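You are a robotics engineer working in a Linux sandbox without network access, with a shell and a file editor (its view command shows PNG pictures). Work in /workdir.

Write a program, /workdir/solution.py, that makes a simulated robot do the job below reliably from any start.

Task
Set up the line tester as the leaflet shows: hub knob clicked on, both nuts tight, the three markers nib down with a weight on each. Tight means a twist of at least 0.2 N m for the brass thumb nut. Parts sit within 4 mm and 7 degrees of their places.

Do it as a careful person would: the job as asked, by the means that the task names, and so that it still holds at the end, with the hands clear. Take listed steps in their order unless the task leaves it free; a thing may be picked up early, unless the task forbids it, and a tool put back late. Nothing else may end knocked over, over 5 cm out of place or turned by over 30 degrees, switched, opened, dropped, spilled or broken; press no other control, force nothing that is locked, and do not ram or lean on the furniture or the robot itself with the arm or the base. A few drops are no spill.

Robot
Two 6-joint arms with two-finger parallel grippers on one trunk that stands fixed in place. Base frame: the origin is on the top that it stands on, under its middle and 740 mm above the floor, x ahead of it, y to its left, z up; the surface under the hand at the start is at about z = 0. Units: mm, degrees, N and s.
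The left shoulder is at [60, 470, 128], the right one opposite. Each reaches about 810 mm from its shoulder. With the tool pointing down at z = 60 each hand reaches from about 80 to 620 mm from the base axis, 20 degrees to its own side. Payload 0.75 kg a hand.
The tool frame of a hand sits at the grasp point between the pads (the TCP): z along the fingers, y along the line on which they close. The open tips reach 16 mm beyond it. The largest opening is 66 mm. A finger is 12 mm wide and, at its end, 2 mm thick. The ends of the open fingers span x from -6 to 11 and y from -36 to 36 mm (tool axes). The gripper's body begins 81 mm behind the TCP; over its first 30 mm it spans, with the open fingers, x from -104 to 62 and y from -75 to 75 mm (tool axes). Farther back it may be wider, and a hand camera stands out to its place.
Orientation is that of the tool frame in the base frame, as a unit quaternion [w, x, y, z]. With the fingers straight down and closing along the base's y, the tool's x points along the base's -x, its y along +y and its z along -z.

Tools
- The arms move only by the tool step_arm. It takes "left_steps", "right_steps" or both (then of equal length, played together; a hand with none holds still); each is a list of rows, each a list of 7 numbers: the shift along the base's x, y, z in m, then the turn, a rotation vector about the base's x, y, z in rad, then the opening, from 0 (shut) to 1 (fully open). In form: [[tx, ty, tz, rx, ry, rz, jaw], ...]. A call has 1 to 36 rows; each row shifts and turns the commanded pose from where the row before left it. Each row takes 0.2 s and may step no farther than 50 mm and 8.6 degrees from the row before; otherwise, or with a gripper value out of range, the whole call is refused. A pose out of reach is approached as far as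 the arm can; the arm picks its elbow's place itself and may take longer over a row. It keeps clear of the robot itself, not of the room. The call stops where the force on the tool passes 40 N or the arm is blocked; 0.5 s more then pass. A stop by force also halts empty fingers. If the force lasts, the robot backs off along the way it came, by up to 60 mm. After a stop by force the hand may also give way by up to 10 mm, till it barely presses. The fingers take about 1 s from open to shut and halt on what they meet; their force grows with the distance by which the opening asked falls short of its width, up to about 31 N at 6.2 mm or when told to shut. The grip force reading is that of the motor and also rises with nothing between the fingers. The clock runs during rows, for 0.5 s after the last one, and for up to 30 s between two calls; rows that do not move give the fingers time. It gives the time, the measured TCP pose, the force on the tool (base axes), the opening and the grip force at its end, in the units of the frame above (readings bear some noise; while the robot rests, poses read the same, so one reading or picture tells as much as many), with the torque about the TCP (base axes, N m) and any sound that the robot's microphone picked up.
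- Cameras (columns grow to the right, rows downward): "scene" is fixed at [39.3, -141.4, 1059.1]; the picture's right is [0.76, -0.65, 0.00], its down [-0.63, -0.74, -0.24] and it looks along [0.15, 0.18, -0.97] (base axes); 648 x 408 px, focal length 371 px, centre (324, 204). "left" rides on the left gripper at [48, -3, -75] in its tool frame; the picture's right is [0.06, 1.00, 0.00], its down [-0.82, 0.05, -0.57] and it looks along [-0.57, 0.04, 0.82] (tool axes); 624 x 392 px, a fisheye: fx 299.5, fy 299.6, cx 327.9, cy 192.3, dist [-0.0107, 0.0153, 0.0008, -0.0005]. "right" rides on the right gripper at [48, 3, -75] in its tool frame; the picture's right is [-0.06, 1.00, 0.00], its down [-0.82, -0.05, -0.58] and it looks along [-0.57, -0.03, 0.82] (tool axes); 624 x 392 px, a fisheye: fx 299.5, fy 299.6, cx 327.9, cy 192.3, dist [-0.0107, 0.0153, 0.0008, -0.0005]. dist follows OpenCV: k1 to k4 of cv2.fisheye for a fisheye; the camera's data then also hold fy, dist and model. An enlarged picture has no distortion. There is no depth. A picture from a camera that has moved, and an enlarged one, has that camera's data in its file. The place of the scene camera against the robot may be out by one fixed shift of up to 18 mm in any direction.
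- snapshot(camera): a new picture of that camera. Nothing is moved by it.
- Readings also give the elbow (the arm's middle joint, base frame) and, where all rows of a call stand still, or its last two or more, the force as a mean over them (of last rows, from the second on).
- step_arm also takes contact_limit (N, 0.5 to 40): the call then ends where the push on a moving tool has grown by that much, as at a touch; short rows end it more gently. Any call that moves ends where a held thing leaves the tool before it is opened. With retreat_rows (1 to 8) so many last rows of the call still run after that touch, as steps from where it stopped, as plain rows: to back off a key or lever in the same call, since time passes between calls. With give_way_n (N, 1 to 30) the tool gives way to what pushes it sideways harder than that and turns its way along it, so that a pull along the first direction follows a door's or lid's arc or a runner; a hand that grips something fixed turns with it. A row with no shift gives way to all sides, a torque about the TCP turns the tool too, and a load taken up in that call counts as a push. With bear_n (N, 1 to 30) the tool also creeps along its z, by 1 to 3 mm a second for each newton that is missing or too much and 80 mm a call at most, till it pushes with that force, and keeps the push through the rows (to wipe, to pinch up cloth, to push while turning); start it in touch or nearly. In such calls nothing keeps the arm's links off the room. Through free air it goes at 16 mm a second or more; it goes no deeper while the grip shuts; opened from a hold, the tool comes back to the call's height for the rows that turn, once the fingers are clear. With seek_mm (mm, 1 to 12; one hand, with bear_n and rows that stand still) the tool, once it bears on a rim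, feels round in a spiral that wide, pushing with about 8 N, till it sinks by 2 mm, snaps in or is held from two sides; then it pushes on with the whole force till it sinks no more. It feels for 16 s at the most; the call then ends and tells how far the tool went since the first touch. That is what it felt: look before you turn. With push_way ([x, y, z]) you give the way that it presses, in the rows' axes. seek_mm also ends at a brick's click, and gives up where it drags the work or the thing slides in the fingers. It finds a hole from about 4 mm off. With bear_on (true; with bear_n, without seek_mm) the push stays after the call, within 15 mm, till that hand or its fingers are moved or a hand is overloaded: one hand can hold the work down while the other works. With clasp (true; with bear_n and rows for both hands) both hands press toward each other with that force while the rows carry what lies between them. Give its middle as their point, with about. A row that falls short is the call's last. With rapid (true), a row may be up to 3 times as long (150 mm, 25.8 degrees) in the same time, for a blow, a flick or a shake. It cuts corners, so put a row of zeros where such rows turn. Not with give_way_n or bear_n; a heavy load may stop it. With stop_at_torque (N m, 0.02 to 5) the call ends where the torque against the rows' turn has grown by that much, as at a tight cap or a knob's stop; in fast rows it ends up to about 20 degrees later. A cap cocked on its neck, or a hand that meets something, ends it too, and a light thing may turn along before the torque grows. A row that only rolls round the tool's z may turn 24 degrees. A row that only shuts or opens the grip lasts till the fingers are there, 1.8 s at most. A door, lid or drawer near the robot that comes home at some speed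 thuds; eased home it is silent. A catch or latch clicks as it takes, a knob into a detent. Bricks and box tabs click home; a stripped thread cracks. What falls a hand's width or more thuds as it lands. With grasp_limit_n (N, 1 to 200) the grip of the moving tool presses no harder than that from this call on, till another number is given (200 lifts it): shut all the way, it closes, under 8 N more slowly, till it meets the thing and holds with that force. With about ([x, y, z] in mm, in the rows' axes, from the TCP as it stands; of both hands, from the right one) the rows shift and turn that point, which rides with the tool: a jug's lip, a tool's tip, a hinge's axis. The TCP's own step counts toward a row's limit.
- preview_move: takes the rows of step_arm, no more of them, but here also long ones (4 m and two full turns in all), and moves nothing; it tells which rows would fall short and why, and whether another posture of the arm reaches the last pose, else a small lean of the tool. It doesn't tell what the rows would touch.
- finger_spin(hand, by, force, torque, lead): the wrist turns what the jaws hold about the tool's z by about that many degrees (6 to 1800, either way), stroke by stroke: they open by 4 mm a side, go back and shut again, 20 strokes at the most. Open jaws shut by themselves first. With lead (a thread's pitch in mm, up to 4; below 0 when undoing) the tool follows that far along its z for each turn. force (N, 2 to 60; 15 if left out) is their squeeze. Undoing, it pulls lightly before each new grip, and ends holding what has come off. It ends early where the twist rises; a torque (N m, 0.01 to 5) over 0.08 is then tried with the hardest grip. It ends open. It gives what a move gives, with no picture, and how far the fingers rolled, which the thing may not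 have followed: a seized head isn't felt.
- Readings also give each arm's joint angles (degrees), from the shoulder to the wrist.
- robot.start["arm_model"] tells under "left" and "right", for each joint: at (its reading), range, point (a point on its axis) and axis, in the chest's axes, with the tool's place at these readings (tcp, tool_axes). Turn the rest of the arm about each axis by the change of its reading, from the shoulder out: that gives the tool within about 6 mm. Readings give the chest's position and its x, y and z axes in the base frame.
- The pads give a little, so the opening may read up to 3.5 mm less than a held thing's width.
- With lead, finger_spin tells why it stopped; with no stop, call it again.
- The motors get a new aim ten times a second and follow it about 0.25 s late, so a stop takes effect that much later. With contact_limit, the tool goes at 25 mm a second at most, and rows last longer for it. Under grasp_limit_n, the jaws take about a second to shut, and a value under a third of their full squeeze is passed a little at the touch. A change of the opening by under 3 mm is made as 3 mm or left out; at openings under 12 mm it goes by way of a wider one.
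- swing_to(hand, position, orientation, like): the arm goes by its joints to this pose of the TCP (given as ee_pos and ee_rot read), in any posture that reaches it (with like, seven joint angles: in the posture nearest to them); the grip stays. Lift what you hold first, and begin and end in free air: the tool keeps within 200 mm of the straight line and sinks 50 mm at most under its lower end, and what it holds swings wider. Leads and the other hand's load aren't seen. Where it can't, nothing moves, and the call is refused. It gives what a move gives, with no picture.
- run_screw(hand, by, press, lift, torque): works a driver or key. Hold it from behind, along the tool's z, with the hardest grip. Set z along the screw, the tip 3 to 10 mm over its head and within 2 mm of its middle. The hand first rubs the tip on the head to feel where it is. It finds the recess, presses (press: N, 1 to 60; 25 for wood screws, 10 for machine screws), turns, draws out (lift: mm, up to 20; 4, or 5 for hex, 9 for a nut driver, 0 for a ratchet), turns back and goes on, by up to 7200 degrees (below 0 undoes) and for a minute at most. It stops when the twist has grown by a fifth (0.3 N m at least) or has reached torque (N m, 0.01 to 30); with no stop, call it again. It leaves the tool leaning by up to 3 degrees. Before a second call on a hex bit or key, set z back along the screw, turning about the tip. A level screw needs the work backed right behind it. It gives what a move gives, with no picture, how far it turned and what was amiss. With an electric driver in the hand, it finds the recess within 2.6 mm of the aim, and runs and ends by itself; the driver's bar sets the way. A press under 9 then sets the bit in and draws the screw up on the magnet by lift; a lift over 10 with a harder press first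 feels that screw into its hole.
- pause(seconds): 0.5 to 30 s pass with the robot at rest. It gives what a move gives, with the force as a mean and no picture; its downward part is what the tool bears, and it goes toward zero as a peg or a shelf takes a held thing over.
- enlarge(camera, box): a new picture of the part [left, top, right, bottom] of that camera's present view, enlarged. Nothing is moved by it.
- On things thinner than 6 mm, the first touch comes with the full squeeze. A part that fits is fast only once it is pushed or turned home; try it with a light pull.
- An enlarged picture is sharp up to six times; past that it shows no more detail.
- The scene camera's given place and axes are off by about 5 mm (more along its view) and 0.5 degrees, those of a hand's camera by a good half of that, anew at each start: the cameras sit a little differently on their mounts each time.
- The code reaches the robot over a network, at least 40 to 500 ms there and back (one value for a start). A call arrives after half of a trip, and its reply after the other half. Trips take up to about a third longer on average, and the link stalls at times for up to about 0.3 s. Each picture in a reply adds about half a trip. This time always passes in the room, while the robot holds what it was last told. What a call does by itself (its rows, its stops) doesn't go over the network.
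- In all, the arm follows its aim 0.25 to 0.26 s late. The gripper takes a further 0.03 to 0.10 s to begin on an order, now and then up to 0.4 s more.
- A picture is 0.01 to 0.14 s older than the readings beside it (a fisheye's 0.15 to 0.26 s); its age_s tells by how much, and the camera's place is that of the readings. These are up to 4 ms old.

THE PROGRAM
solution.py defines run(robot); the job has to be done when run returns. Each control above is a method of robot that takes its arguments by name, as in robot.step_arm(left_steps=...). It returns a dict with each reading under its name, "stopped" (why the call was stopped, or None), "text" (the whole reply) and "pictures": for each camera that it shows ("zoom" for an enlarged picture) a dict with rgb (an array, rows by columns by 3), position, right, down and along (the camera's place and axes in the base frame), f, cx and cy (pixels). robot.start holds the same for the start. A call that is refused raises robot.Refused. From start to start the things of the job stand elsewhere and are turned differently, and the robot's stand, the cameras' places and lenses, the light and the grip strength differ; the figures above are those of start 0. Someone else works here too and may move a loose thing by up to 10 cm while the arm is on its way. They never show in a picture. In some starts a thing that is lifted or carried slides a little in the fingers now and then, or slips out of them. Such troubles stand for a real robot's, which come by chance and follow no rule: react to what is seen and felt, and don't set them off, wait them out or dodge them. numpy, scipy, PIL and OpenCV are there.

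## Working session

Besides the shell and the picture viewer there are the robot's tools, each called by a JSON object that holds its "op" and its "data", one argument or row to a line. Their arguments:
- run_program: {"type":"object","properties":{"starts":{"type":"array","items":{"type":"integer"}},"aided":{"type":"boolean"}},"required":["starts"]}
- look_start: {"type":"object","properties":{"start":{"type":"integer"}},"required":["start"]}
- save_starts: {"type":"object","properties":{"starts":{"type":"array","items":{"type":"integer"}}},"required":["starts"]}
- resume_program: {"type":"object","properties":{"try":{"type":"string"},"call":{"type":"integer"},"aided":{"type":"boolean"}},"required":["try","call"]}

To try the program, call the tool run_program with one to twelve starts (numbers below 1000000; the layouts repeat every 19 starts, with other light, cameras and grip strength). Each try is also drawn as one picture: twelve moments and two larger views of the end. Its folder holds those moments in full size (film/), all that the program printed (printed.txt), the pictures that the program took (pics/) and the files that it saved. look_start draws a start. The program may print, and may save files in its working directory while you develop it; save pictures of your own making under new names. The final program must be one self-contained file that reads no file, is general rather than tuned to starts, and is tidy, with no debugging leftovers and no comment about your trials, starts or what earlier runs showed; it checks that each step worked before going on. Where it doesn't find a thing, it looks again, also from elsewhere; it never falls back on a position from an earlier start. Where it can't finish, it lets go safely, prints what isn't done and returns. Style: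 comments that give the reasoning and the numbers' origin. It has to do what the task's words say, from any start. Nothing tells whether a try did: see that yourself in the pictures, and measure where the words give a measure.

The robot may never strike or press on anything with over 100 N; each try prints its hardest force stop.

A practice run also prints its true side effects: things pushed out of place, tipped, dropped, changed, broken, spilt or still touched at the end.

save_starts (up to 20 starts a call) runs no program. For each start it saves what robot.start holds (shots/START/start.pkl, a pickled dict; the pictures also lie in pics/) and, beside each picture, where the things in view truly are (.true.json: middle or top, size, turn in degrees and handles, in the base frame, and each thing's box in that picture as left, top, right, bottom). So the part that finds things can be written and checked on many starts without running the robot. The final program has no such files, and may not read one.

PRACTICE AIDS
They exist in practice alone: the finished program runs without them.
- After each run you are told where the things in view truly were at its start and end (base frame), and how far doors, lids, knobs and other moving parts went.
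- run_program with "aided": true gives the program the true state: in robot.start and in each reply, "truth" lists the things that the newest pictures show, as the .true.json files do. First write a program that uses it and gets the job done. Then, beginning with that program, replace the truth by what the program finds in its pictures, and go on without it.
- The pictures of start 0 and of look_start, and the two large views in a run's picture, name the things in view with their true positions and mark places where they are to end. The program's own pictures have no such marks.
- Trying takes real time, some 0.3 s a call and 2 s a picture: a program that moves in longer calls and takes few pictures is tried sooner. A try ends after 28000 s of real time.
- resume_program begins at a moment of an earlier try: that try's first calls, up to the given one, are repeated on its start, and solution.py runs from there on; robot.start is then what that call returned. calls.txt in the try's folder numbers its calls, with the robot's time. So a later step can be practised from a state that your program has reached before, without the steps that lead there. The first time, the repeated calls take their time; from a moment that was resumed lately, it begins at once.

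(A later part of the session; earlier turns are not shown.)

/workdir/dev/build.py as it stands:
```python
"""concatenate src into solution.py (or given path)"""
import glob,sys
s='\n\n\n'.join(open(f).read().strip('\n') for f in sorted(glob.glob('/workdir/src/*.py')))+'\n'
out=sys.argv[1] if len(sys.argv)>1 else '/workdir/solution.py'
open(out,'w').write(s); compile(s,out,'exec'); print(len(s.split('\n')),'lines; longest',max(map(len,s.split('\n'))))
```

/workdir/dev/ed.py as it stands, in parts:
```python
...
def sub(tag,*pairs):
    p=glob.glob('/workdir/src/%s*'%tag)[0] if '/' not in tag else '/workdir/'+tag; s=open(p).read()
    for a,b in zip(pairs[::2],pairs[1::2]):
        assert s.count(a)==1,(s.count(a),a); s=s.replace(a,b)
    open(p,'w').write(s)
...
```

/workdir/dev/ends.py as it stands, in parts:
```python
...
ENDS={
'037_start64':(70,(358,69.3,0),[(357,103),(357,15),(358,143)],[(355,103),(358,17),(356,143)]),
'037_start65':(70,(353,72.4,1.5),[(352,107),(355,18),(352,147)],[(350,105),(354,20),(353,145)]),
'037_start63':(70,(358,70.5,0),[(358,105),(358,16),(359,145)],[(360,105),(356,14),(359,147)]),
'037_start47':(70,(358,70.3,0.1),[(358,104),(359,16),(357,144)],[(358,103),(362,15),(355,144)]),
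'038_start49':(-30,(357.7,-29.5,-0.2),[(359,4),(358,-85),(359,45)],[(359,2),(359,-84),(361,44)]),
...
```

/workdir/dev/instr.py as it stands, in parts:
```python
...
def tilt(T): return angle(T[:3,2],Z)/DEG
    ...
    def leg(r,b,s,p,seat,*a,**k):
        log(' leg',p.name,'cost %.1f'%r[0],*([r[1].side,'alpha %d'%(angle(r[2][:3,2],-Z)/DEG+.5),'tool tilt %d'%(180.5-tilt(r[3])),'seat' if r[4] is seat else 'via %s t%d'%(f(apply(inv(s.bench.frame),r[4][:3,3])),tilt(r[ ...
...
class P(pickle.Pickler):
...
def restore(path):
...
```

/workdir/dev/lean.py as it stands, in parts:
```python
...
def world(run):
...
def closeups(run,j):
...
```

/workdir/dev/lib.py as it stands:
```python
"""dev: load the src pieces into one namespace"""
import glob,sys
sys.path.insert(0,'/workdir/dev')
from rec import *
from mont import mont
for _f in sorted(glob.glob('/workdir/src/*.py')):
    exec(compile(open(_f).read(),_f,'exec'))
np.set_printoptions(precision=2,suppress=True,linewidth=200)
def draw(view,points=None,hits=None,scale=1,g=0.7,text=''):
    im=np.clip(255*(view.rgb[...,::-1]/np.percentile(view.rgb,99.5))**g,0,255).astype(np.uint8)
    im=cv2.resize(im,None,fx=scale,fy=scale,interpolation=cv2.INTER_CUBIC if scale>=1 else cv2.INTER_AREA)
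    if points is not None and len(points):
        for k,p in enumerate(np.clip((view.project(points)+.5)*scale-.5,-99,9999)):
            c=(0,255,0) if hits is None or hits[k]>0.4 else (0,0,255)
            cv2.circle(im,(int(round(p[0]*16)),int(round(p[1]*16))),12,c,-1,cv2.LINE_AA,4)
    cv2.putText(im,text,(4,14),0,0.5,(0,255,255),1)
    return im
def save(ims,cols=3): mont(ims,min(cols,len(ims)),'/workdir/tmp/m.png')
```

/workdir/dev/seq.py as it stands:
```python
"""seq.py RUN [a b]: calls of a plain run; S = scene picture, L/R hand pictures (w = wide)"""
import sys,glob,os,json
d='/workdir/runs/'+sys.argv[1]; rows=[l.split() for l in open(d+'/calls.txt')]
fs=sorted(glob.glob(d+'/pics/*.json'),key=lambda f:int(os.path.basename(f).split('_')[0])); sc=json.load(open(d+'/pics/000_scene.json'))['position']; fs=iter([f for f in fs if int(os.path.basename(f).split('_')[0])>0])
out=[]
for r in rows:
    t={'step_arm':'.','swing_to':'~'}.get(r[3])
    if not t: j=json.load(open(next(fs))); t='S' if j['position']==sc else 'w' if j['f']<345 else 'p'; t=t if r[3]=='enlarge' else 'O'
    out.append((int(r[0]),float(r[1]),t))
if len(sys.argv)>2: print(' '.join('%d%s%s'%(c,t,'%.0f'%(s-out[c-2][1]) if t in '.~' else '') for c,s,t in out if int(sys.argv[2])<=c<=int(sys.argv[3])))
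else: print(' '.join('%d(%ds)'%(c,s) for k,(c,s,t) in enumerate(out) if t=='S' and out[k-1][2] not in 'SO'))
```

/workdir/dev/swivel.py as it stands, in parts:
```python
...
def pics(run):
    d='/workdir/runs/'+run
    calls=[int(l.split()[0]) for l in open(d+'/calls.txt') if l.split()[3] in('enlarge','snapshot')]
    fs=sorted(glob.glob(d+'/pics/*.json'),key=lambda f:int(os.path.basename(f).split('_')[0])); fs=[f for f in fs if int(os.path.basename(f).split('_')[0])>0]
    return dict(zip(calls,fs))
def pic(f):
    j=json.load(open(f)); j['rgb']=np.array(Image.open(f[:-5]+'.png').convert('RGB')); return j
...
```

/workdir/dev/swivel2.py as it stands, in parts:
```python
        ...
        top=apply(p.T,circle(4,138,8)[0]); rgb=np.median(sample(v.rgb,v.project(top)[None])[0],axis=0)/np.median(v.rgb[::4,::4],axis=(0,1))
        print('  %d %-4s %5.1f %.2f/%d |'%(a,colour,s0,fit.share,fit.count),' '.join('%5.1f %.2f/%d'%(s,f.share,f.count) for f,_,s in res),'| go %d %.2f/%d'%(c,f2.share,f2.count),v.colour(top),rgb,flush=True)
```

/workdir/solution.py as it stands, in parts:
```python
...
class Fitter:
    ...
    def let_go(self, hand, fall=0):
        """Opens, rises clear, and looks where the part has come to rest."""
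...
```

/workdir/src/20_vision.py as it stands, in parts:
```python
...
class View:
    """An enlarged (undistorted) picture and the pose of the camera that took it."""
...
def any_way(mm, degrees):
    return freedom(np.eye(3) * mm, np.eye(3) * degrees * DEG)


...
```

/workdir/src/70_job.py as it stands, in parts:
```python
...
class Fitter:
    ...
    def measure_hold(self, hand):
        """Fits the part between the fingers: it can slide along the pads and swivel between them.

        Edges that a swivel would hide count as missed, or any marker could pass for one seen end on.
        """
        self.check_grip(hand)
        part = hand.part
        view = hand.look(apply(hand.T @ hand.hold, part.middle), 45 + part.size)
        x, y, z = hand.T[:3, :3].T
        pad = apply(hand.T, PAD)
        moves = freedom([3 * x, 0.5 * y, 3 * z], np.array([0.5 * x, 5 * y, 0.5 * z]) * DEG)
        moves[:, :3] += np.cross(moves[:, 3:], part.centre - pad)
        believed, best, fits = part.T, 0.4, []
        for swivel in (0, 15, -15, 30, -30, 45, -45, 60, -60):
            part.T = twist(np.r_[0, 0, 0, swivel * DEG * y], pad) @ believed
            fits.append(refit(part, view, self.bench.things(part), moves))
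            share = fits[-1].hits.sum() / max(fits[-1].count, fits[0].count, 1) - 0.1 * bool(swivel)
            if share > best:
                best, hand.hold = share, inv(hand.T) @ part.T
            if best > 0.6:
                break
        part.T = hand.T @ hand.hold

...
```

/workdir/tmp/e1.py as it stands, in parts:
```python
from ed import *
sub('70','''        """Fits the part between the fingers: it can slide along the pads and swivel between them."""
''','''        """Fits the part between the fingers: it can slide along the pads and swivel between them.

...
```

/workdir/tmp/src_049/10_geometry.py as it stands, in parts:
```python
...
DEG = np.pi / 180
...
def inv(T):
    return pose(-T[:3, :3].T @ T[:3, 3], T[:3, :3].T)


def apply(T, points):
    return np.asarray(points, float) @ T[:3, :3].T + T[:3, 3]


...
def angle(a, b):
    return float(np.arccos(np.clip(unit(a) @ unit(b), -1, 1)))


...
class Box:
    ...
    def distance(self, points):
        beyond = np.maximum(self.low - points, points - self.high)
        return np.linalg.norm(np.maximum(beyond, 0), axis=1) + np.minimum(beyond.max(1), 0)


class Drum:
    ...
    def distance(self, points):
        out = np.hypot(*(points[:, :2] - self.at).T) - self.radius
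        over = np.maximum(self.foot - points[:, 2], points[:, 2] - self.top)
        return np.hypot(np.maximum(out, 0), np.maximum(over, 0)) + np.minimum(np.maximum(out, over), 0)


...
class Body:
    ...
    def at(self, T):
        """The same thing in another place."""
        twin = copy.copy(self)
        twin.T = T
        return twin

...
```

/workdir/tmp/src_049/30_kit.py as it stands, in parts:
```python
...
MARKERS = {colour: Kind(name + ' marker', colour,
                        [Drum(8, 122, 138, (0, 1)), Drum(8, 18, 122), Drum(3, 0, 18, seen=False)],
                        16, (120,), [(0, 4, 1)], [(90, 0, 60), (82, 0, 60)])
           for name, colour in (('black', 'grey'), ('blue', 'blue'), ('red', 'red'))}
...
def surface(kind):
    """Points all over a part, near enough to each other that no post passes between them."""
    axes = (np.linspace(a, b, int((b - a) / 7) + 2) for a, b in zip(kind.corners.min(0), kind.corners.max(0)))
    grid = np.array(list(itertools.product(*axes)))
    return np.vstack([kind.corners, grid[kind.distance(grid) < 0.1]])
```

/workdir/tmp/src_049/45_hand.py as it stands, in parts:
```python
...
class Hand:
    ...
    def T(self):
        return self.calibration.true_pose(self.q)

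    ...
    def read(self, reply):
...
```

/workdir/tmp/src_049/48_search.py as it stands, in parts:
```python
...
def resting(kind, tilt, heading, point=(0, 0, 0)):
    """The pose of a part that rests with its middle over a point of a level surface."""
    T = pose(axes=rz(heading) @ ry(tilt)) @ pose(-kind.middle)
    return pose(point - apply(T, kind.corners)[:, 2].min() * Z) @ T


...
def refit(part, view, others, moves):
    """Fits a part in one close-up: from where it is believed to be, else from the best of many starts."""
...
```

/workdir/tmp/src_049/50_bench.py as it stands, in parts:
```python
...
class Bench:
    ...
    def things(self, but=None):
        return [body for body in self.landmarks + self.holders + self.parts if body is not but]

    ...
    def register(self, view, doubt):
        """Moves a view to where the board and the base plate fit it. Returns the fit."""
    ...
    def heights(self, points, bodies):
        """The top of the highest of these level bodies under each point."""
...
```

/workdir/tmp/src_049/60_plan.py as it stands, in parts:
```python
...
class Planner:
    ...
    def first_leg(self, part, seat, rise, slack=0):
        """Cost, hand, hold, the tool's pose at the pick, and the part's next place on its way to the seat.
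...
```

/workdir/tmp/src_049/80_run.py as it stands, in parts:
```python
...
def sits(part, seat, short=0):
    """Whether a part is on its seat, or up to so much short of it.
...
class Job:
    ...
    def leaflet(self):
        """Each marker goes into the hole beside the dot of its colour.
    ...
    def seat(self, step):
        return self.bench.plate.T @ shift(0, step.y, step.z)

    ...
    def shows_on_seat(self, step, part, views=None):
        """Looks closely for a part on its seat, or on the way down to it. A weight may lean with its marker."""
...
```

```bash
cd /workdir; cat > tmp/e2.py <<'E'
from ed import *
sub('70','''        """Fits the part between the fingers: it can slide along the pads and swivel between them.

        Edges that a swivel would hide count as missed, or any marker could pass for one seen end on.
        """
''','''        """Fits the part between the fingers: it can slide along the pads and swivel between them."""
''',
'''        believed, best, fits = part.T, 0.4, []
''','''        believed, best, least = part.T, 0.4, 1
''',
'''            fits.append(refit(part, view, self.bench.things(part), moves))
            share = fits[-1].hits.sum() / max(fits[-1].count, fits[0].count, 1) - 0.1 * bool(swivel)
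''','''            fit = refit(part, view, self.bench.things(part), moves)
            if not swivel and part.kind in MARKERS.values():
                least = fit.count  # else it could pass for one seen end on, of which only the cap has to show
            share = fit.hits.sum() / max(fit.count, least) - 0.1 * bool(swivel)
''')
E
dev/py tmp/e2.py; cat dev/plan0.py; cat dev/offline.py; cat src/60_plan.py | sed -n 40,173p; sed -n 1,100p src/48_search.py; dev/py dev/seq.py 051_start80; cat dev/ends.py | tail -12
```

```text
"""offline: plan the whole job from survey checkpoints"""
import sys; sys.path.insert(0,'/workdir/dev')
from instr import *
from multiprocessing import Pool
def drawn(job,part,leg):
    h=leg[0]; part.T=leg[2]@leg[1]; h.part,h.hold,h.source,h.taken_at,h.width=part,leg[1],part.T,leg[2],span(part,leg[1]); w=h.wanted
    h.wanted=h.joints_for(leg[2],h.REST); h.glide=lambda *a,**k:None; job.fitter.draw_out(h); h.part=None; h.wanted=w
    d=(h.source-part.T)[:2,3]
    return '<OUT%s>'%d.round().astype(int) if d.any() else ''
def margin(job,part,leg,rise):
    h=leg[0]; P=job.fitter.planner; t=P.station(h,part,leg[3],leg[1],rise,1)[1]
    if t is None: return '!!'
    q2=min(h.calibration.joints_for(shift(z=r)@T,h.REST)[2] for T,r in((t,rise),(leg[2],35)))/DEG
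    bad=[a for a in(-4,4) if P.station(h,part,leg[3],twist(np.r_[0,0,0,0,a*DEG,0],PAD)@leg[1],rise,5)[1] is None]
    return ('e%d'%q2 if q2<45 else '')+('!%s'%bad if bad else '')
def go(d):
    job=restore(d+'/ck_0.pkl'); B=job.bench; P=job.fitter.planner; job.steps=job.leaflet(); out=[]
    for st in job.steps:
        seat=job.seat(st); loose=[p for p in B.parts if p.kind is st.kind and not p.mounted]
        if not loose: part=st.kind.at(seat); B.parts.append(part); out.append('none')
        else:
          part=min(loose,key=lambda p:length(p.centre-seat[:3,3])); s=part.name.split()[-1][:4]+':'
          if part.kind is CARD: s+='%.0f'%P.card_leg(part,seat)[0]
          else:
            for _ in range(5):
                for sl in (0,2,4):
                    c,*leg=P.first_leg(part,seat,st.depth+20,sl)
                    if c<np.inf: break
                    s+='~'
                if c==np.inf: s+='FAIL'; break
                s+='%s%d/%d(%.0f)'%(leg[0].side[0],angle(leg[1][:3,2],-Z)/DEG+.5,180.5-tilt(leg[2]),c); s+=drawn(job,part,leg)+margin(job,part,leg,st.depth+20 if leg[3] is seat else 35); part.T=leg[3]
                if leg[3] is seat: break
          out.append(s)
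        part.T=seat; part.mounted=True; st.part=part
    return d[5:]+' '+' '.join(out)
if __name__=='__main__':
    for r in Pool(2).imap(go,sys.argv[1:]): print(r)
"""setup(dir,k): bench + views of the k-th logged search"""
import sys; sys.path.insert(0,'/workdir/dev')
from lib import *
import time,types,instr
def setup(d,k=0,L=None):
    L=L or load(d,False,99 if k else 2); calls=[e for e in L if e[0]!='note']
    st=dict(calls[0][2]); st['pictures']={c:dec(p) for c,p in st['pictures'].items()}
    B=Bench(types.SimpleNamespace(start=st)); instr.G['bench']=B
    frame,vs,near,parts=[e[2] for e in L if e[0]=='note' and e[1]=='survey'][k]
    B.frame=frame; B.landmarks=[BOARD.at(frame),PLATE.at(frame)]; B.holders=[b.at(frame) for b in HOLDERS+KEEP_OFF]
    for n,T,m in parts: B.parts.append(instr.NAMES[n].at(T)); B.parts[-1].mounted=m
    views=[]; truth={}
    for call,T,scr in vs:
        v=View(dec(calls[call][2]['pictures']['zoom'])); v.T=T; v.call=call; v.screens=[(LINK if abs(sz-LINK.size)<1e-6 else gripper(66)).at(t) for sz,t in scr]; views.append(v)
        for t in calls[call][2].get('truth') or []: truth[(t['name'],tuple(t['centre']))]=t
    B.near=near
    return B,views,truth
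def crop(v,part,others=(),scale=2,r=90):
    p,t=visible_edges(v,[part],others,5,.7); h=Fit([(v,p,t)],any_way(.001,.0001),v.eye,.8).hits if len(p) else None
    im=draw(v,p,h,scale); c=(v.project(part.centre)*scale).astype(int); r=int(r*scale); im=np.pad(im,((r,r),(r,r),(0,0)))
    return im[c[1]:c[1]+2*r,c[0]:c[0]+2*r]
    """The level direction in which a slanting tool is drawn back."""
    return -unit(tool[:3, 2] * [1, 1, 0])


class Planner:
    def __init__(self, bench):
        self.bench = bench
        self.failed = []  # tool poses at which something went wrong

    def reach(self, hand, tools, near, slack=0):
        """The cost of keeping near the joints' stops or a failed pose along these poses, and their postures."""
        postures = []
        for tool in tools:
            near = hand.calibration.joints_for(tool, near, 1)
            postures.append(near)
            if hand.kinematics.room(near) < 3 - slack:
                return np.inf, None
        room = min(map(hand.kinematics.room, postures))
        shunned = sum(np.exp(-length(difference(tools[0], T) / (50, 50, 150, 0.5, 0.5, 0.5)) ** 2) for T in self.failed)
        # With the elbow nearly straight, a part that swivels by 2 degrees in the fingers can't be brought there.
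        stretch = np.exp((29 - min(q[2] for q in postures) / DEG) / 5)
        return 4 * np.exp(-room / 6) + 12 * stretch + 0.1 * (abs(near[3]) + abs(near[5])) + 3 * shunned, postures

    def squeeze(self, hand, q, offsets, opening, obstacles, slack):
        """The cost of coming near to things, with the hand in a posture and shifted from there."""
        points, room = hand.skin(q, opening)
        points, room = np.vstack([points + offset for offset in offsets]), np.tile(room, len(offsets))
        gaps = self.bench.gaps(points, room, obstacles)
        return 3 * np.exp(-gaps / 2.5).sum() if gaps.min() > 0.4 - slack else np.inf

    def roomiest(self, hand, options, *setting):
        """The cost and tool pose of the best option: (cost so far, posture, tool pose, offsets on its way in)."""
        best = np.inf, None
        for cost, q, tool, offsets in sorted(options, key=lambda option: option[0]):
            if cost + 0.4 < best[0] and cost + self.squeeze(hand, q, offsets[:1], *setting) < best[0]:
                cost += self.squeeze(hand, q, offsets, *setting)
                best = min(best, (cost, tool), key=lambda entry: entry[0])
        return best

    def station(self, hand, part, T, hold, rise, slack=0):
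        """The best turn about a part's axis from which to hold it at T: the cost and the tool's pose.

        slack (mm, and degrees at the joints) is given up once the part is held, since no hold is quite as planned.
        """
        options = []
        for spin in range(0, 1 if part.kind is BRIDGE else 360, 15):
            tool = T @ pose(axes=rz(spin * DEG)) @ inv(hold)
            if tool[2, 2] < 0.04 * slack - 0.42 and abs(tool[2, 1]) < 0.3 + 0.05 * slack:
                cost, postures = self.reach(hand, (tool, shift(z=rise) @ tool), hand.REST, slack)
                # A steep tool is steadier, and a camera that looks down sees more of the board.
                cost += 2.5 * (1 + tool[2, 2]) + 3 * abs(tool[2, 1]) + 3 * abs(hold[1, 2])
                cost += 1 + (tool @ hand.mount)[2, 2]
                if postures:
                    options.append((cost, postures[0], tool, np.outer((0, 14, 30), Z)))
        obstacles = self.bench.things(part) + self.bench.furniture + [part.at(T)]
        return self.roomiest(hand, options, min(OPEN, span(part, hold) + SPARE), obstacles, slack)

    def card_station(self, hand, T, grips, opening, left_out, slack=0):
        """The best side from which to hold the card at T, in one of these grips."""
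        options = []
        for heading, (rank, grip) in itertools.product(range(0, 360, 6), enumerate(grips)):
            tool = T @ pose(axes=rz(heading * DEG)) @ grip
            back = backward(tool)
            offsets = [-3 * Z, 15 * back, 30 * back, 25 * Z]
            cost, postures = self.reach(hand, (tool, pose(30 * back) @ tool, shift(z=70) @ tool), hand.LEVEL, slack)
            if postures:
                options.append((cost + 1.2 * rank, postures[0], tool, offsets))
        obstacles = [body for body in self.bench.things() + self.bench.furniture if body not in left_out]
        return self.roomiest(hand, options, opening, obstacles, slack)

    def card_place(self, hand, seat, hold, left_out, slack=2):
        """The fingers' rail reaches 75 mm under the card, so the card goes on tilted, far rim first."""
        grips = [pose((0, 0, 80 * np.sin(tilt * DEG)), ry(tilt * DEG)) @ inv(hold) for tilt in (10.5, 12, 13.5, 15)]
        return self.card_station(hand, seat, grips, CARD_LEAVE, left_out, slack)

    def card_leg(self, card, seat, left_out=()):
        """Cost, hand, hold and the tool's pose at the pick."""
        legs = []
        for hand, side in itertools.product(self.bench.hands, (-1, 1)):
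            grips, hold = [rim_grip(side, pitch) for pitch in (14, 24, 28, 32, 36, 43, 50)], inv(rim_grip(side))
            cost, tool = self.card_station(hand, card.T, grips, CARD_TAKE, [card, *left_out])
            if tool is not None:
                legs.append((cost + self.card_place(hand, seat, hold, [card, *left_out])[0], hand, hold, tool))
        return min(legs, key=lambda leg: leg[0], default=(np.inf,))

    def stations(self, part, T, rise, slack=0, mounting=False):
        """For each hand and hold with which a part can be had at T, the cost and the tool's pose."""
        found = {(hand, k): self.station(hand, part, T, hold, rise, slack) for hand in self.bench.hands
                 for k, hold in enumerate(holds(part.kind)) if not mounting or suits(hand, part.kind, hold)}
        return {key: entry for key, entry in found.items() if entry[1] is not None}

    def free_spots(self, part, wishes):
        """For each wished point, a level and roomy place near it."""
        bench = self.bench
        spots = apply(bench.frame, list(itertools.product(range(-240, 130, 12), range(-432, 433, 12), [0])))
        rim = circle(part.size + 10, 0, 8)[0]
        around = np.array([bench.heights(spots + step, bench.landmarks + bench.holders[:len(HOLDERS)]) for step in rim])
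        spots = (spots + around[0][:, None] * Z)[(np.ptp(around, axis=0) < 1) & (around[0] < BOARD_TOP + 1)]
        room = np.min([body.distance(spots + 15 * Z) for body in bench.things(part)[2:] + bench.furniture[1:]], axis=0)
        spots, room = spots[room > part.size + 10], np.minimum(room[room > part.size + 10], 55 + part.size)
        best = {np.argmax(room - 0.2 * np.linalg.norm(spots - wish, axis=1)) for wish in wishes if len(spots)}
        return spots[list(best)]

    def free_places(self, part, lying):
        """Poses in which a part could be set down, near where it is or where both arms reach."""
        stances = [] if part.kind in MARKERS.values() else [(0, 0)]
        stances += [(90, heading) for heading in range(0, 360, 45) if lying]
        wishes = [part.centre, *(np.array([260, y, 0]) for y in (0, -110, 110))]
        return [resting(part.kind, tilt * DEG, heading * DEG, spot)
                for spot in self.free_spots(part, wishes) for tilt, heading in stances]

    def first_leg(self, part, seat, rise, slack=0):
        """Cost, hand, hold, the tool's pose at the pick, and the part's next place on its way to the seat.

        A part that neither hand can take there in one hold is set down on the way, standing or
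        lying, and taken anew: that passes it to the other hand, or turns it over.
        """
        toppled = bool(part.T[2, 2] < 0.5)
        starts = [part.T] + [end_for_end(part).T] * (part.kind in (RING, SLEEVE) and toppled)
        picks = [self.stations(part, T, self.bench.rise(part), slack) for T in starts]
        onward = [(0, seat, self.stations(part, seat, rise, slack, mounting=True))]

        def best_leg(*places):
            legs = [(4 + rest + cost + there[key][0], key[0], holds(part.kind)[key[1]], tool, T)
                    for stations in places for rest, T, there in onward
                    for key, (cost, tool) in stations.items() if key in there]
            return min(legs, key=lambda leg: leg[0], default=(np.inf,))

        easiest = min((cost for stations in picks for cost, _ in stations.values()), default=np.inf)
        if best_leg(*picks)[0] > 10 + easiest:
            stops = [(T, self.stations(part, T, 35)) for T in self.free_places(part, toppled)]
            for _ in range(2):
                onward = onward[:1] + [(best_leg(stations)[0], T, stations) for T, stations in stops]
        return best_leg(*picks)
# ---------------------------------------------------------------------------
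# Finding parts: every kind is tried in every stance on every 3 mm of the bench, in all pictures
# at once; the best places are then fitted.
# ---------------------------------------------------------------------------

CELL = 3


@functools.lru_cache(None)
def outlines(kind):
    """48 edge points and tangents all round a part, seen from 0, 10, ... 180 degrees off its axis."""
    table = np.zeros((19, 2, 48, 3))
    for k in range(19):
        axes = ry(k * 10 * DEG * (kind is not BRIDGE))
        points, tangents = kind.edges(kind.middle + 500 * axes[:, 2], 0.003)
        down, right, _ = ((points - kind.middle) @ axes).T
        order = np.argsort(np.arctan2(down + right, down - right))
        boldness = np.cumsum(np.linalg.norm(tangents[order], axis=1))
        pick = order[np.searchsorted(boldness, (np.arange(48) + 0.5) / 48 * boldness[-1])]
        table[k] = points[pick] - kind.middle, tangents[pick]
    return table


def resting(kind, tilt, heading, point=(0, 0, 0)):
    """The pose of a part that rests with its middle over a point of a level surface."""
    T = pose(axes=rz(heading) @ ry(tilt)) @ pose(-kind.middle)
    return pose(point - apply(T, kind.corners)[:, 2].min() * Z) @ T


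def stance_scores(view, parts, cells, shown):
    """How well each of the parts, moved from the origin to each cell, fits the picture's edges."""
    scale = view.f / np.median((cells[shown] - view.eye) @ view.T[:3, 2])
    maps = edge_maps(view, max(2, 0.8 * CELL * scale))
    # Print and folds have edges everywhere, so only what stands out from its surroundings counts.
    maps -= cv2.GaussianBlur(maps.mean(0), (0, 0), 8 * scale)
    maps = np.pad(maps * 100, ((0, 0), (250, 250), (250, 250))).astype(np.int8)
    strides = np.array([1, maps.shape[2]])
    own, centres = np.array([part.T[:3, :3].T for part in parts]), np.array([part.centre for part in parts])
    tables = np.array([outlines(part.kind) for part in parts])
    turned = np.array([part.kind is not BRIDGE for part in parts])[:, None, None]
    scores = np.zeros((*shown.shape, len(parts)), np.float32)
    for i, j in itertools.product(range(0, shown.shape[0], 12), range(0, shown.shape[1], 12)):
        tile = np.s_[i:i + 12, j:j + 12]  # within these 36 mm a part looks the same
        spots = cells[tile][shown[tile]]
        if len(spots):
            middle = spots.mean(0)
            sight = unit(view.eye - middle - centres)
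            across = unit(np.cross(own[:, 2], sight))
            axes = np.where(turned, np.stack([np.cross(across, own[:, 2]), across, own[:, 2]], 1), own)
            off_axis = np.round(np.arccos((sight * own[:, 2]).sum(1)) / (10 * DEG)).astype(int)
            edges = tables[np.arange(len(parts)), off_axis] @ axes[:, None]
            pixels, normals = view.normals(edges[:, 0] + centres[:, None] + middle, edges[:, 1])
            offsets = np.round(pixels - view.project(middle + centres)[:, None]).astype(int) @ strides
            offsets += direction(normals) * maps[0].size
            starts = (np.round(view.project(spots[:, None] + centres)).astype(int) + 250) @ strides
            sides = maps.take(offsets.T[:, None] + starts, mode='clip').reshape(4, 12, *starts.shape).sum(1, np.int16)
            # The roots favour a part that shows on all four sides over one long edge that fits well.
            scores[tile][shown[tile]] = np.sqrt(np.maximum(sides, 0)).mean(0) ** 2 / 1200
    return scores


def likely_parts(views, parts, cells, shown, apart):
    """The best few places for each kind and tilt among parts, each with the views that show it."""
    scores = sum(stance_scores(view, parts, cells, mask) for view, mask in zip(views, shown) if mask.any())
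    scores /= np.sum(shown, axis=0)[..., None] + 0.5
    groups = [(part.kind, round(part.T[2, 2], 2)) for part in parts]
    for group in dict.fromkeys(groups):
        index = np.flatnonzero([each == group for each in groups])
        best = scores[..., index].max(2)
        peaks = np.argwhere((best == ndimage.maximum_filter(best, 2 * apart // CELL + 1)) & (best > 0.1))
        left = 1 + 3 * group[0].count
        for i, j in sorted(peaks, key=lambda peak: -best[tuple(peak)])[:60]:
            seen_in = [view for view, mask in zip(views, shown) if mask[i, j]]
            part = parts[index[scores[i, j, index].argmax()]]
            part = part.at(pose(cells[i, j]) @ part.T)
            if has_colour(part, seen_in):
                yield part, seen_in
                left -= 1
            if not left:
                break


def end_for_end(part):
    return part.at(part.T @ twist(np.r_[0, 0, 0, np.pi * (Z if part.kind is BRIDGE else X)], part.middle))


def look_alikes(part):
    """The turns of a part that have much the same outline: a lying weight's is nearly a square."""
    count = 1 if abs(part.T[2, 2]) > 0.3 and part.kind is not BRIDGE else 4 if part.kind in (WEIGHT, KNOB, BUSH) else 2
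    return [part.at(twist(np.r_[0, 0, 0, 2 * np.pi * k / count * Z], part.centre) @ part.T) for k in range(count)]


def has_colour(part, views):
    corners = part.solids[0].hulls[0]
    points = apply(part.T, 0.7 * corners + 0.3 * corners.mean(0))
    votes = [view.colour(points[shown]) for view in views if (shown := view.shows(points)).mean() > 0.45]
    if part.kind in MARKERS.values():  # glare can turn any cap grey, but nothing turns the black one red or blue
        votes = [vote for vote in votes if vote in ('red', 'blue')] or votes
    return bool(votes) and 2 * votes.count(part.colour) >= len(votes)

218(506s) 377(869s) 476(1076s) 698(1643s) 813(1854s) 978(2231s) 1071(2405s) 1161(2560s) 1251(2728s) 1340(2879s) 1430(3038s) 1519(3196s)
'037_start47':(70,(358,70.3,0.1),[(358,104),(359,16),(357,144)],[(358,103),(362,15),(355,144)]),
'038_start49':(-30,(357.7,-29.5,-0.2),[(359,4),(358,-85),(359,45)],[(359,2),(359,-84),(361,44)]),
'038_start50':(-30,(359,-30,0),[(359,4),(359,-86),(360,43)],[(359,7),(360,-89),(362,41)]),
'038_start52':(-30,(357.7,-29.5,-0.2),[(358,4),(357,-85),(359,44)],[(358,3),(355,-83),(360,43)]),
'038_start53':(70,(356.3,68.2,0),[(358,102),(357,14),(358,142)],[(360,101),(354,16),(359,140)]),
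}
ENDS.update({
'048_start68':(-30,(357.8,-29.6,-0.2),[(358,4),(358,-85),(359,44)],[(359,1),(356,-85),(357,45)]),
'048_start69':(-30,(358,-30.2,-0.55),[(358,3),(357,-85),(359,44)],[(357,0),(356,-84),(359,46)]),
'048_start79':(-30,(358,-29,0.1),[(358,5),(358,-84),(358,45)],[(358,2),(358,-87),(358,43)]),
'048_start95':(-30,(357.3,-31.1,-0.7),[(358,3),(357,-86),(359,43)],[(357,0),(358,-86),(357,42)]),
})
```

```bash
cd /workdir; diff -r src tmp/src_049 | grep -c '^[<>]'; grep -n "least" src/70_job.py; cat dev/all19.txt | head -30; cat > dev/plan_lying.py <<'E'
"""offline: can a marker that has fallen be planned back into its bush?"""
import sys; sys.path.insert(0,'/workdir/dev')
from instr import *
from multiprocessing import Pool
def go(arg):
    d,k=arg; rng=np.random.default_rng(k)
    job=restore(d+'/ck_0.pkl'); B=job.bench; P=job.fitter.planner; job.steps=job.leaflet()
    for st in job.steps[:12+k%3]:
        loose=[p for p in B.parts if p.kind is st.kind and not p.mounted]
        if not loose: loose=[st.kind.at(job.seat(st))]; B.parts+=loose
        st.part=loose[0]; st.part.T=job.seat(st); st.part.mounted=True
    st=job.steps[12+k%3]; seat=job.seat(st); part=[p for p in B.parts if p.kind is st.kind][0]
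    while True:
        spot=apply(B.frame,(rng.uniform(-230,120),rng.uniform(-250,330),0)); spot[2]=B.heights(spot[None],B.landmarks)[0]; h=rng.uniform(0,6.28)
        part.T=resting(st.kind,np.pi/2,h,spot); pts=apply(part.T,surface(part.kind))
        if min(b.distance(pts).min() for b in B.things(part))>-.5: break
    s='%s at %s h%d: '%(part.name,spot.round(),h/DEG)
    for _ in range(5):
        for sl in (0,2,4):
            c,*leg=P.first_leg(part,seat,st.depth+20,sl)
            if c<np.inf: break
            s+='~'
        if c==np.inf: s+='FAIL'; break
        s+='%s%d/%d(%.0f) '%(leg[0].side[0],angle(leg[1][:3,2],-Z)/DEG+.5,180.5-tilt(leg[2]),c); part.T=leg[3]
        if leg[3] is seat: break
    return s
if __name__=='__main__':
    ds=open('/workdir/dev/all19.txt').read().split()
    for r in Pool(2).imap(go,[(d,k) for k,d in enumerate(ds[:10])]): print(r,flush=True)
E
time timeout 120 dev/py dev/plan_lying.py
```

```text
28
82:        believed, best, least = part.T, 0.4, 1
87:                least = fit.count  # else it could pass for one seen end on, of which only the cap has to show
88:            share = fit.hits.sum() / max(fit.count, least) - 0.1 * bool(swivel)
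runs/036_start0 runs/019_start20 runs/020_start21 runs/027_start22 runs/020_start23 runs/016_start5 runs/019_start25 runs/023_start26 runs/027_start27 runs/019_start28 runs/016_start10 runs/023_start30 runs/027_start31 runs/020_start32 runs/023_start33 runs/027_start34 runs/019_start35 runs/020_start36 runs/023_start37
blue marker at [352. 140.   9.] h195: ~l70/20(15) 
red marker at [265. 196.   9.] h109: ~~~FAIL
black marker at [154.  70.   0.] h262: ~l70/20(12) 
blue marker at [ 334. -234.    9.] h155: ~r60/30(12) 
red marker at [198.  90.   9.] h130: l40/50(10) 
black marker at [404. 183.   9.] h185: ~l70/20(13) 
blue marker at [142. 384.   0.] h297: ~l70/20(15) 
red marker at [336. 348.   9.] h279: ~~~FAIL
black marker at [396. 329.   9.] h140: ~l70/20(14) 
blue marker at [426. -15.  21.] h217: ~~~FAIL
real	0m23.322s
user	0m44.326s
sys	0m0.238s
```

```bash
cd /workdir; dev/py dev/seq.py 051_start80 695 716; cat > tmp/t2.py <<'E'
from lean import *
import swivel
for run in ('048_start68','038_start53','048_start95'):
    j=world(run); views=closeups(run,j)
    for k,st in enumerate(j.steps[-6:-3]):
        vs=views[3*k:3*k+3]; j.bench.close_views=lambda part:vs
        ok=j.shows_on_seat(st,st.part); print(run,st.kind.name,ok,round(st.part.evidence),sits(st.part,j.seat(st)))
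ENDS['051_start80']=(70,(358,70,0)); j=world('051_start80'); m=swivel.pics('051_start80'); cs=[c for c in sorted(m) if c>698][:6]; vs=[]
for a,b in zip(cs[::2],cs[1::2]):
    v=View(pic(m[a])); given=v.T; j.bench.register(v,(v.eye,any_way(8,3))); f=j.bench.register(v,(v.eye,any_way(3,.5))); w=View(pic(m[b])); w.T=v.T@inv(given)@w.T; vs.append(w); print(a,f and f.share)
j.bench.parts=j.bench.parts[:-3]; j.bench.close_views=lambda part:vs
for st in j.steps[-6:-3]: print('80',st.kind.name,j.shows_on_seat(st,st.part),round(st.part.evidence))
E
time dev/py tmp/t2.py
sed -i 's/v.colour(top),rgb,flush/shows_cap(v,p),v.colour(top),rgb,flush/' dev/swivel2.py; dev/py dev/swivel2.py 051 041 | cut -d'|' -f3
```

```text
695p 696.3 697.8 698S 699.8 700.1 701w 702p 703.8 704w 705p 706.6 707w 708p 709.8 710.8 711w 712p 713p 714p 715.3 716w
048_start68 blue marker True 11 True
048_start68 red marker False 8 True
048_start68 black marker False 6 True
038_start53 blue marker False 6 True
038_start53 red marker True 10 True
038_start53 black marker False 5 True
048_start95 blue marker False 9 True
048_start95 red marker False 8 True
048_start95 black marker False 8 True
701 0.6071436331236179
704 0.6496653021866465
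707 0.6207460746714529
80 blue marker False -50
80 red marker True 25
80 black marker True 42
041_start54 3
 go 1413 0.75/90 True blue [0.11 0.22 0.81]
 go 1438 0.85/73 True red [0.82 0.34 0.39]
 go 1462 0.74/87 True grey [0.27 0.27 0.31]
041_start55 3
 go 715 0.78/84 True blue [0.2  0.3  0.92]
 go 741 0.95/64 True red [0.84 0.33 0.36]
 go 764 0.70/102 True grey [0.18 0.18 0.2 ]
041_start56 3
 go 596 0.74/89 True blue [0.18 0.29 0.9 ]
 go 619 0.75/80 True red [1.19 0.19 0.18]
 go 645 0.70/104 True grey [0.18 0.18 0.21]
041_start58 3
 go 601 0.98/54 True blue [0.65 0.69 1.63]
 go 625 0.84/85 True red [1.37 0.51 0.6 ]
 go 649 0.85/72 True grey [0.62 0.59 0.65]
051_start77 3
 go 678 0.96/52 True blue [0.41 0.48 1.11]
 go 704 0.30/67 False yellow [1.55 1.13 0.52]
 go 727 0.95/51 True grey [0.56 0.55 0.61]
051_start78 3
 go 776 0.96/66 True blue [0.45 0.53 1.32]
 go 802 0.80/91 True red [1.25 0.47 0.58]
 go 826 0.73/66 True grey [0.24 0.25 0.27]
051_start80 1
 go 630 0.31/105 False grey [0.9  0.85 1.  ]
051_start81 3
 go 621 0.93/50 True blue [0.54 0.59 1.45]
 go 645 0.84/86 True red [1.37 0.4  0.43]
 go 667 0.75/73 True grey [0.38 0.37 0.42]
real	0m5.047s
user	0m4.438s
sys	0m0.251s
```

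```bash
cd /workdir; dev/py dev/build.py; python3 -c "
import ast;s=open('solution.py').read();ast.parse(s);print(len(s.splitlines()),max(map(len,s.splitlines())))
import solution"; diff solution.py tmp/solution_049.py; cp solution.py tmp/solution_052.py; rm -rf tmp/src_052; cp -r src tmp/src_052
```

```text
2460 lines; longest 120
2459 120
326,330d325
<     def shade(self, points):
<         """Red, green and blue at these points, as shares of the near grey bench's, which takes out the cast."""
<         neutral = np.median(self.rgb[::4, ::4], axis=(0, 1))
<         return np.median(sample(self.rgb, self.project(points)[None])[0], axis=0) / neutral
< 
332c327,329
<         red, green, blue = self.shade(points) + 0.05
---
>         """The name of the colour at these points. The bench is near grey, which takes out the cast."""
>         neutral = np.median(self.rgb[::4, ::4], axis=(0, 1))
>         red, green, blue = np.median(sample(self.rgb, self.project(points)[None])[0], axis=0) / neutral + 0.05
1810,1815d1806
< def shows_cap(view, marker):
<     """End on, a marker is a mere circle, like its bush. But its cap has its colour, and is darker than the bench."""
<     cap = apply(marker.T, circle(3, marker.height - 4, 8)[0])
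<     return view.colour(cap) == marker.colour and view.shade(cap).min() < 0.75
< 
< 
1855d1845
<         Returns the picture, or None if the part is not there.
1863c1853
<         return view if found else None
---
>         return found
1880c1870
<         believed, best, least = part.T, 0.4, 1
---
>         believed, best = part.T, 0.4
1883,1886c1873
<             fit = refit(part, view, self.bench.things(part), moves)
<             if not swivel and part.kind in MARKERS.values():
<                 least = fit.count  # else it could pass for one seen end on, of which only the cap has to show
<             share = fit.hits.sum() / max(fit.count, least) - 0.1 * bool(swivel)
---
>             share = refit(part, view, self.bench.things(part), moves).share - 0.1 * bool(swivel)
2021,2022c2008
<         view = self.measure(hand, part)
<         if not view or part.kind in MARKERS.values() and not shows_cap(view, part):
---
>         if not self.measure(hand, part):
```

{"op": "run_program", "data": {
  "starts": [99,74,85,86]
}}

```text
start 99: the program ran to its end; ended at 2021 s after 912 calls; force stops 0; side effects: none; picture: runs/052_start99/film.png
truly, at the start (base frame, mm): bearing ring middle [324.0, -126.0, 13.0], turned 124.0 degrees; black turntable middle [398.0, 427.0, 24.0], turned 169.0 degrees; round test card middle [409.0, -200.0, 40.0], turned -90.0 degrees; spacer sleeve middle [292.0, 228.0, 38.0], turned -5.0 degrees; spacer sleeve middle [448.0, -91.0, 38.0], turned 150.0 degrees; yellow bridge middle [209.0, 70.0, 25.0], turned -90.0 degrees; guide bush middle [199.0, -226.0, 23.0], turned 124.0 degrees; black sample marker middle [268.0, 345.0, 82.0], turned -90.0 degrees; steel weight middle [199.0, 416.0, 20.0], turned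 76.0 degrees; guide bush middle [216.0, -130.0, 23.0], turned 22.0 degrees; blue sample marker middle [268.0, 285.0, 82.0], turned -90.0 degrees; steel weight middle [204.0, 277.0, 20.0], turned 97.0 degrees; guide bush middle [300.0, -380.0, 14.0], turned 124.0 degrees; red sample marker middle [268.0, 405.0, 82.0], turned -90.0 degrees; steel weight middle [313.0, 270.0, 20.0], turned 17.0 degrees; red hub knob middle [196.0, -288.0, 21.0], turned -122.0 degrees
truly, at the end (base frame, mm): bearing ring middle [358.0, 69.0, 25.0], turned 166.0 degrees; black turntable middle [358.0, 70.0, 44.0], turned 109.0 degrees; round test card middle [357.0, 69.0, 38.0], turned -131.0 degrees; spacer sleeve middle [358.0, 184.0, 50.0], turned 69.0 degrees; spacer sleeve middle [358.0, -44.0, 50.0], turned 164.0 degrees; yellow bridge middle [357.0, 70.0, 85.0], turned -90.0 degrees; guide bush middle [357.0, 15.0, 93.0], turned -29.0 degrees; black sample marker middle [357.0, 143.0, 108.0], turned -18.0 degrees; steel weight middle [357.0, 142.0, 173.0], turned 1.0 degrees; guide bush middle [357.0, 104.0, 93.0], turned -23.0 degrees; blue sample marker middle [357.0, 103.0, 108.0], turned 18.0 degrees; steel weight middle [357.0, 12.0, 173.0], turned -39.0 degrees; guide bush middle [357.0, 144.0, 93.0], turned 41.0 degrees; red sample marker middle [357.0, 14.0, 108.0], turned -45.0 degrees; steel weight middle [356.0, 102.0, 173.0], turned 30.0 degrees; red hub knob middle [358.0, 70.0, 51.0], turned -2.0 degrees
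A nut is tight: the wrist read 0.32 N m.
A nut is tight: the wrist read 0.31 N m.
Trouble: the left arm stopped: stopped in row 9 (left hand): the held thing left the tool; the commanded pose is now the measured one.
The line tester is set up.

start 74: the program ran to its end; ended at 2393 s after 1086 calls; force stops 0; side effects: none; picture: runs/052_start74/film.png
truly, at the start (base frame, mm): bearing ring middle [299.0, -215.0, 13.0], turned 22.0 degrees; black turntable middle [401.0, 340.0, 24.0], turned -90.0 degrees; round test card middle [409.0, -200.0, 40.0], turned -90.0 degrees; spacer sleeve middle [235.0, -226.0, 38.0], turned 131.0 degrees; spacer sleeve middle [279.0, -162.0, 38.0], turned -90.0 degrees; yellow bridge middle [209.0, 70.0, 25.0], turned -90.0 degrees; guide bush middle [183.0, -105.0, 23.0], turned -13.0 degrees; black sample marker middle [268.0, 345.0, 82.0], turned -90.0 degrees; steel weight middle [197.0, 387.0, 20.0], turned -109.0 degrees; guide bush middle [232.0, -165.0, 23.0], turned -148.0 degrees; blue sample marker middle [268.0, 286.0, 82.0], turned -90.0 degrees; steel weight middle [233.0, 324.0, 20.0], turned 5.0 degrees; guide bush middle [200.0, -360.0, 14.0], turned 46.0 degrees; red sample marker middle [268.0, 405.0, 82.0], turned -90.0 degrees; steel weight middle [251.0, 474.0, 12.0], turned 173.0 degrees; red hub knob middle [364.0, -301.0, 21.0], turned -164.0 degrees
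truly, at the end (base frame, mm): bearing ring middle [357.0, 69.0, 25.0], turned -100.0 degrees; black turntable middle [358.0, 70.0, 44.0], turned -62.0 degrees; round test card middle [358.0, 69.0, 38.0], turned -92.0 degrees; spacer sleeve middle [357.0, 184.0, 50.0], turned 87.0 degrees; spacer sleeve middle [358.0, -44.0, 50.0], turned 104.0 degrees; yellow bridge middle [358.0, 70.0, 85.0], turned -90.0 degrees; guide bush middle [358.0, 104.0, 93.0], turned 122.0 degrees; black sample marker middle [357.0, 144.0, 108.0], turned 0.0 degrees; steel weight middle [358.0, 18.0, 173.0], turned 27.0 degrees; guide bush middle [358.0, 15.0, 93.0], turned 48.0 degrees; blue sample marker middle [357.0, 104.0, 108.0], turned 31.0 degrees; steel weight middle [355.0, 106.0, 173.0], turned -117.0 degrees; guide bush middle [358.0, 144.0, 93.0], turned 139.0 degrees; red sample marker middle [358.0, 16.0, 108.0], turned 23.0 degrees; steel weight middle [355.0, 143.0, 173.0], turned 21.0 degrees; red hub knob middle [358.0, 70.0, 51.0], turned -33.0 degrees
Trouble: the turntable is not where it was.
A nut is tight: the wrist read 0.31 N m.
A nut is tight: the wrist read 0.32 N m.
The line tester is set up.

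start 85: the program ran to its end; ended at 3393 s after 1298 calls; force stops 0; side effects: none; picture: runs/052_start85/film.png
truly, at the start (base frame, mm): bearing ring middle [338.0, -123.0, 13.0], turned -131.0 degrees; black turntable middle [401.0, 340.0, 24.0], turned -90.0 degrees; round test card middle [409.0, -200.0, 40.0], turned -90.0 degrees; spacer sleeve middle [285.0, -97.0, 38.0], turned -37.0 degrees; spacer sleeve middle [537.0, -61.0, 10.0], turned -79.0 degrees; yellow bridge middle [209.0, 70.0, 25.0], turned -90.0 degrees; guide bush middle [476.0, -118.0, 23.0], turned -56.0 degrees; black sample marker middle [268.0, 345.0, 82.0], turned -90.0 degrees; steel weight middle [231.0, 391.0, 20.0], turned 88.0 degrees; guide bush middle [214.0, -162.0, 23.0], turned -90.0 degrees; blue sample marker middle [268.0, 285.0, 82.0], turned -90.0 degrees; steel weight middle [215.0, 444.0, 20.0], turned 30.0 degrees; guide bush middle [190.0, -307.0, 23.0], turned 50.0 degrees; red sample marker middle [268.0, 405.0, 82.0], turned -90.0 degrees; steel weight middle [231.0, 336.0, 20.0], turned -71.0 degrees; red hub knob middle [411.0, -341.0, 14.0], turned -12.0 degrees
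truly, at the end (base frame, mm): bearing ring middle [357.0, 69.0, 25.0], turned 154.0 degrees; black turntable middle [357.0, 70.0, 44.0], turned -138.0 degrees; round test card middle [358.0, 69.0, 38.0], turned -91.0 degrees; spacer sleeve middle [358.0, -44.0, 50.0], turned 172.0 degrees; spacer sleeve middle [357.0, 183.0, 50.0], turned -59.0 degrees; yellow bridge middle [357.0, 70.0, 85.0], turned -90.0 degrees; guide bush middle [358.0, 104.0, 93.0], turned -116.0 degrees; black sample marker middle [357.0, 143.0, 108.0], turned 1.0 degrees; steel weight middle [359.0, 14.0, 173.0], turned -1.0 degrees; guide bush middle [357.0, 15.0, 93.0], turned 118.0 degrees; blue sample marker middle [357.0, 104.0, 108.0], turned 42.0 degrees; steel weight middle [355.0, 141.0, 173.0], turned 120.0 degrees; guide bush middle [357.0, 144.0, 93.0], turned -91.0 degrees; red sample marker middle [358.0, 15.0, 108.0], turned 149.0 degrees; steel weight middle [357.0, 103.0, 173.0], turned 165.0 degrees; red hub knob middle [357.0, 70.0, 51.0], turned 25.0 degrees
A nut is tight: the wrist read 0.30 N m.
Trouble: the left arm stopped: stopped in row 9 (left hand): the held thing left the tool; the commanded pose is now the measured one.
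A nut is tight: the wrist read 0.31 N m.
The line tester is set up.

start 86: the program ran to its end; ended at 2530 s after 936 calls; force stops 0; side effects: none; picture: runs/052_start86/film.png
truly, at the start (base frame, mm): bearing ring middle [315.0, -414.0, 11.0], turned 74.0 degrees; black turntable middle [412.0, 326.0, 24.0], turned -180.0 degrees; round test card middle [409.0, -300.0, 40.0], turned -90.0 degrees; spacer sleeve middle [265.0, -393.0, 38.0], turned -71.0 degrees; spacer sleeve middle [218.0, -331.0, 38.0], turned 31.0 degrees; yellow bridge middle [209.0, -30.0, 25.0], turned -90.0 degrees; guide bush middle [109.0, -223.0, 14.0], turned 71.0 degrees; black sample marker middle [268.0, 245.0, 82.0], turned -90.0 degrees; steel weight middle [170.0, 358.0, 15.0], turned 109.0 degrees; guide bush middle [482.0, -209.0, 23.0], turned 172.0 degrees; blue sample marker middle [268.0, 186.0, 82.0], turned -90.0 degrees; steel weight middle [369.0, 147.0, 20.0], turned -38.0 degrees; guide bush middle [232.0, -278.0, 23.0], turned -112.0 degrees; red sample marker middle [268.0, 305.0, 82.0], turned -90.0 degrees; steel weight middle [483.0, 105.0, 20.0], turned 179.0 degrees; red hub knob middle [381.0, -393.0, 21.0], turned 142.0 degrees
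truly, at the end (base frame, mm): black turntable middle [358.0, -29.0, 44.0], turned -1.0 degrees; round test card middle [358.0, -30.0, 38.0], turned -132.0 degrees; spacer sleeve middle [359.0, 85.0, 50.0], turned -160.0 degrees; spacer sleeve middle [358.0, -143.0, 50.0], turned 136.0 degrees; yellow bridge middle [359.0, -29.0, 85.0], turned -90.0 degrees; guide bush middle [359.0, 44.0, 93.0], turned 132.0 degrees; black sample marker middle [358.0, 45.0, 108.0], turned 44.0 degrees; steel weight middle [356.0, 45.0, 173.0], turned -112.0 degrees; guide bush middle [359.0, 4.0, 93.0], turned 49.0 degrees; blue sample marker middle [358.0, 4.0, 108.0], turned 48.0 degrees; steel weight middle [357.0, 3.0, 173.0], turned 9.0 degrees; guide bush middle [359.0, -84.0, 93.0], turned -115.0 degrees; red sample marker middle [359.0, -84.0, 108.0], turned -1.0 degrees; steel weight middle [358.0, -83.0, 173.0], turned -151.0 degrees; red hub knob middle [358.0, -29.0, 51.0], turned -8.0 degrees; brass thumb nut middle [358.0, -144.0, 98.0], turned 122.0 degrees
A nut is tight: the wrist read 0.31 N m.
A nut is tight: the wrist read 0.31 N m.
The line tester is set up.
```

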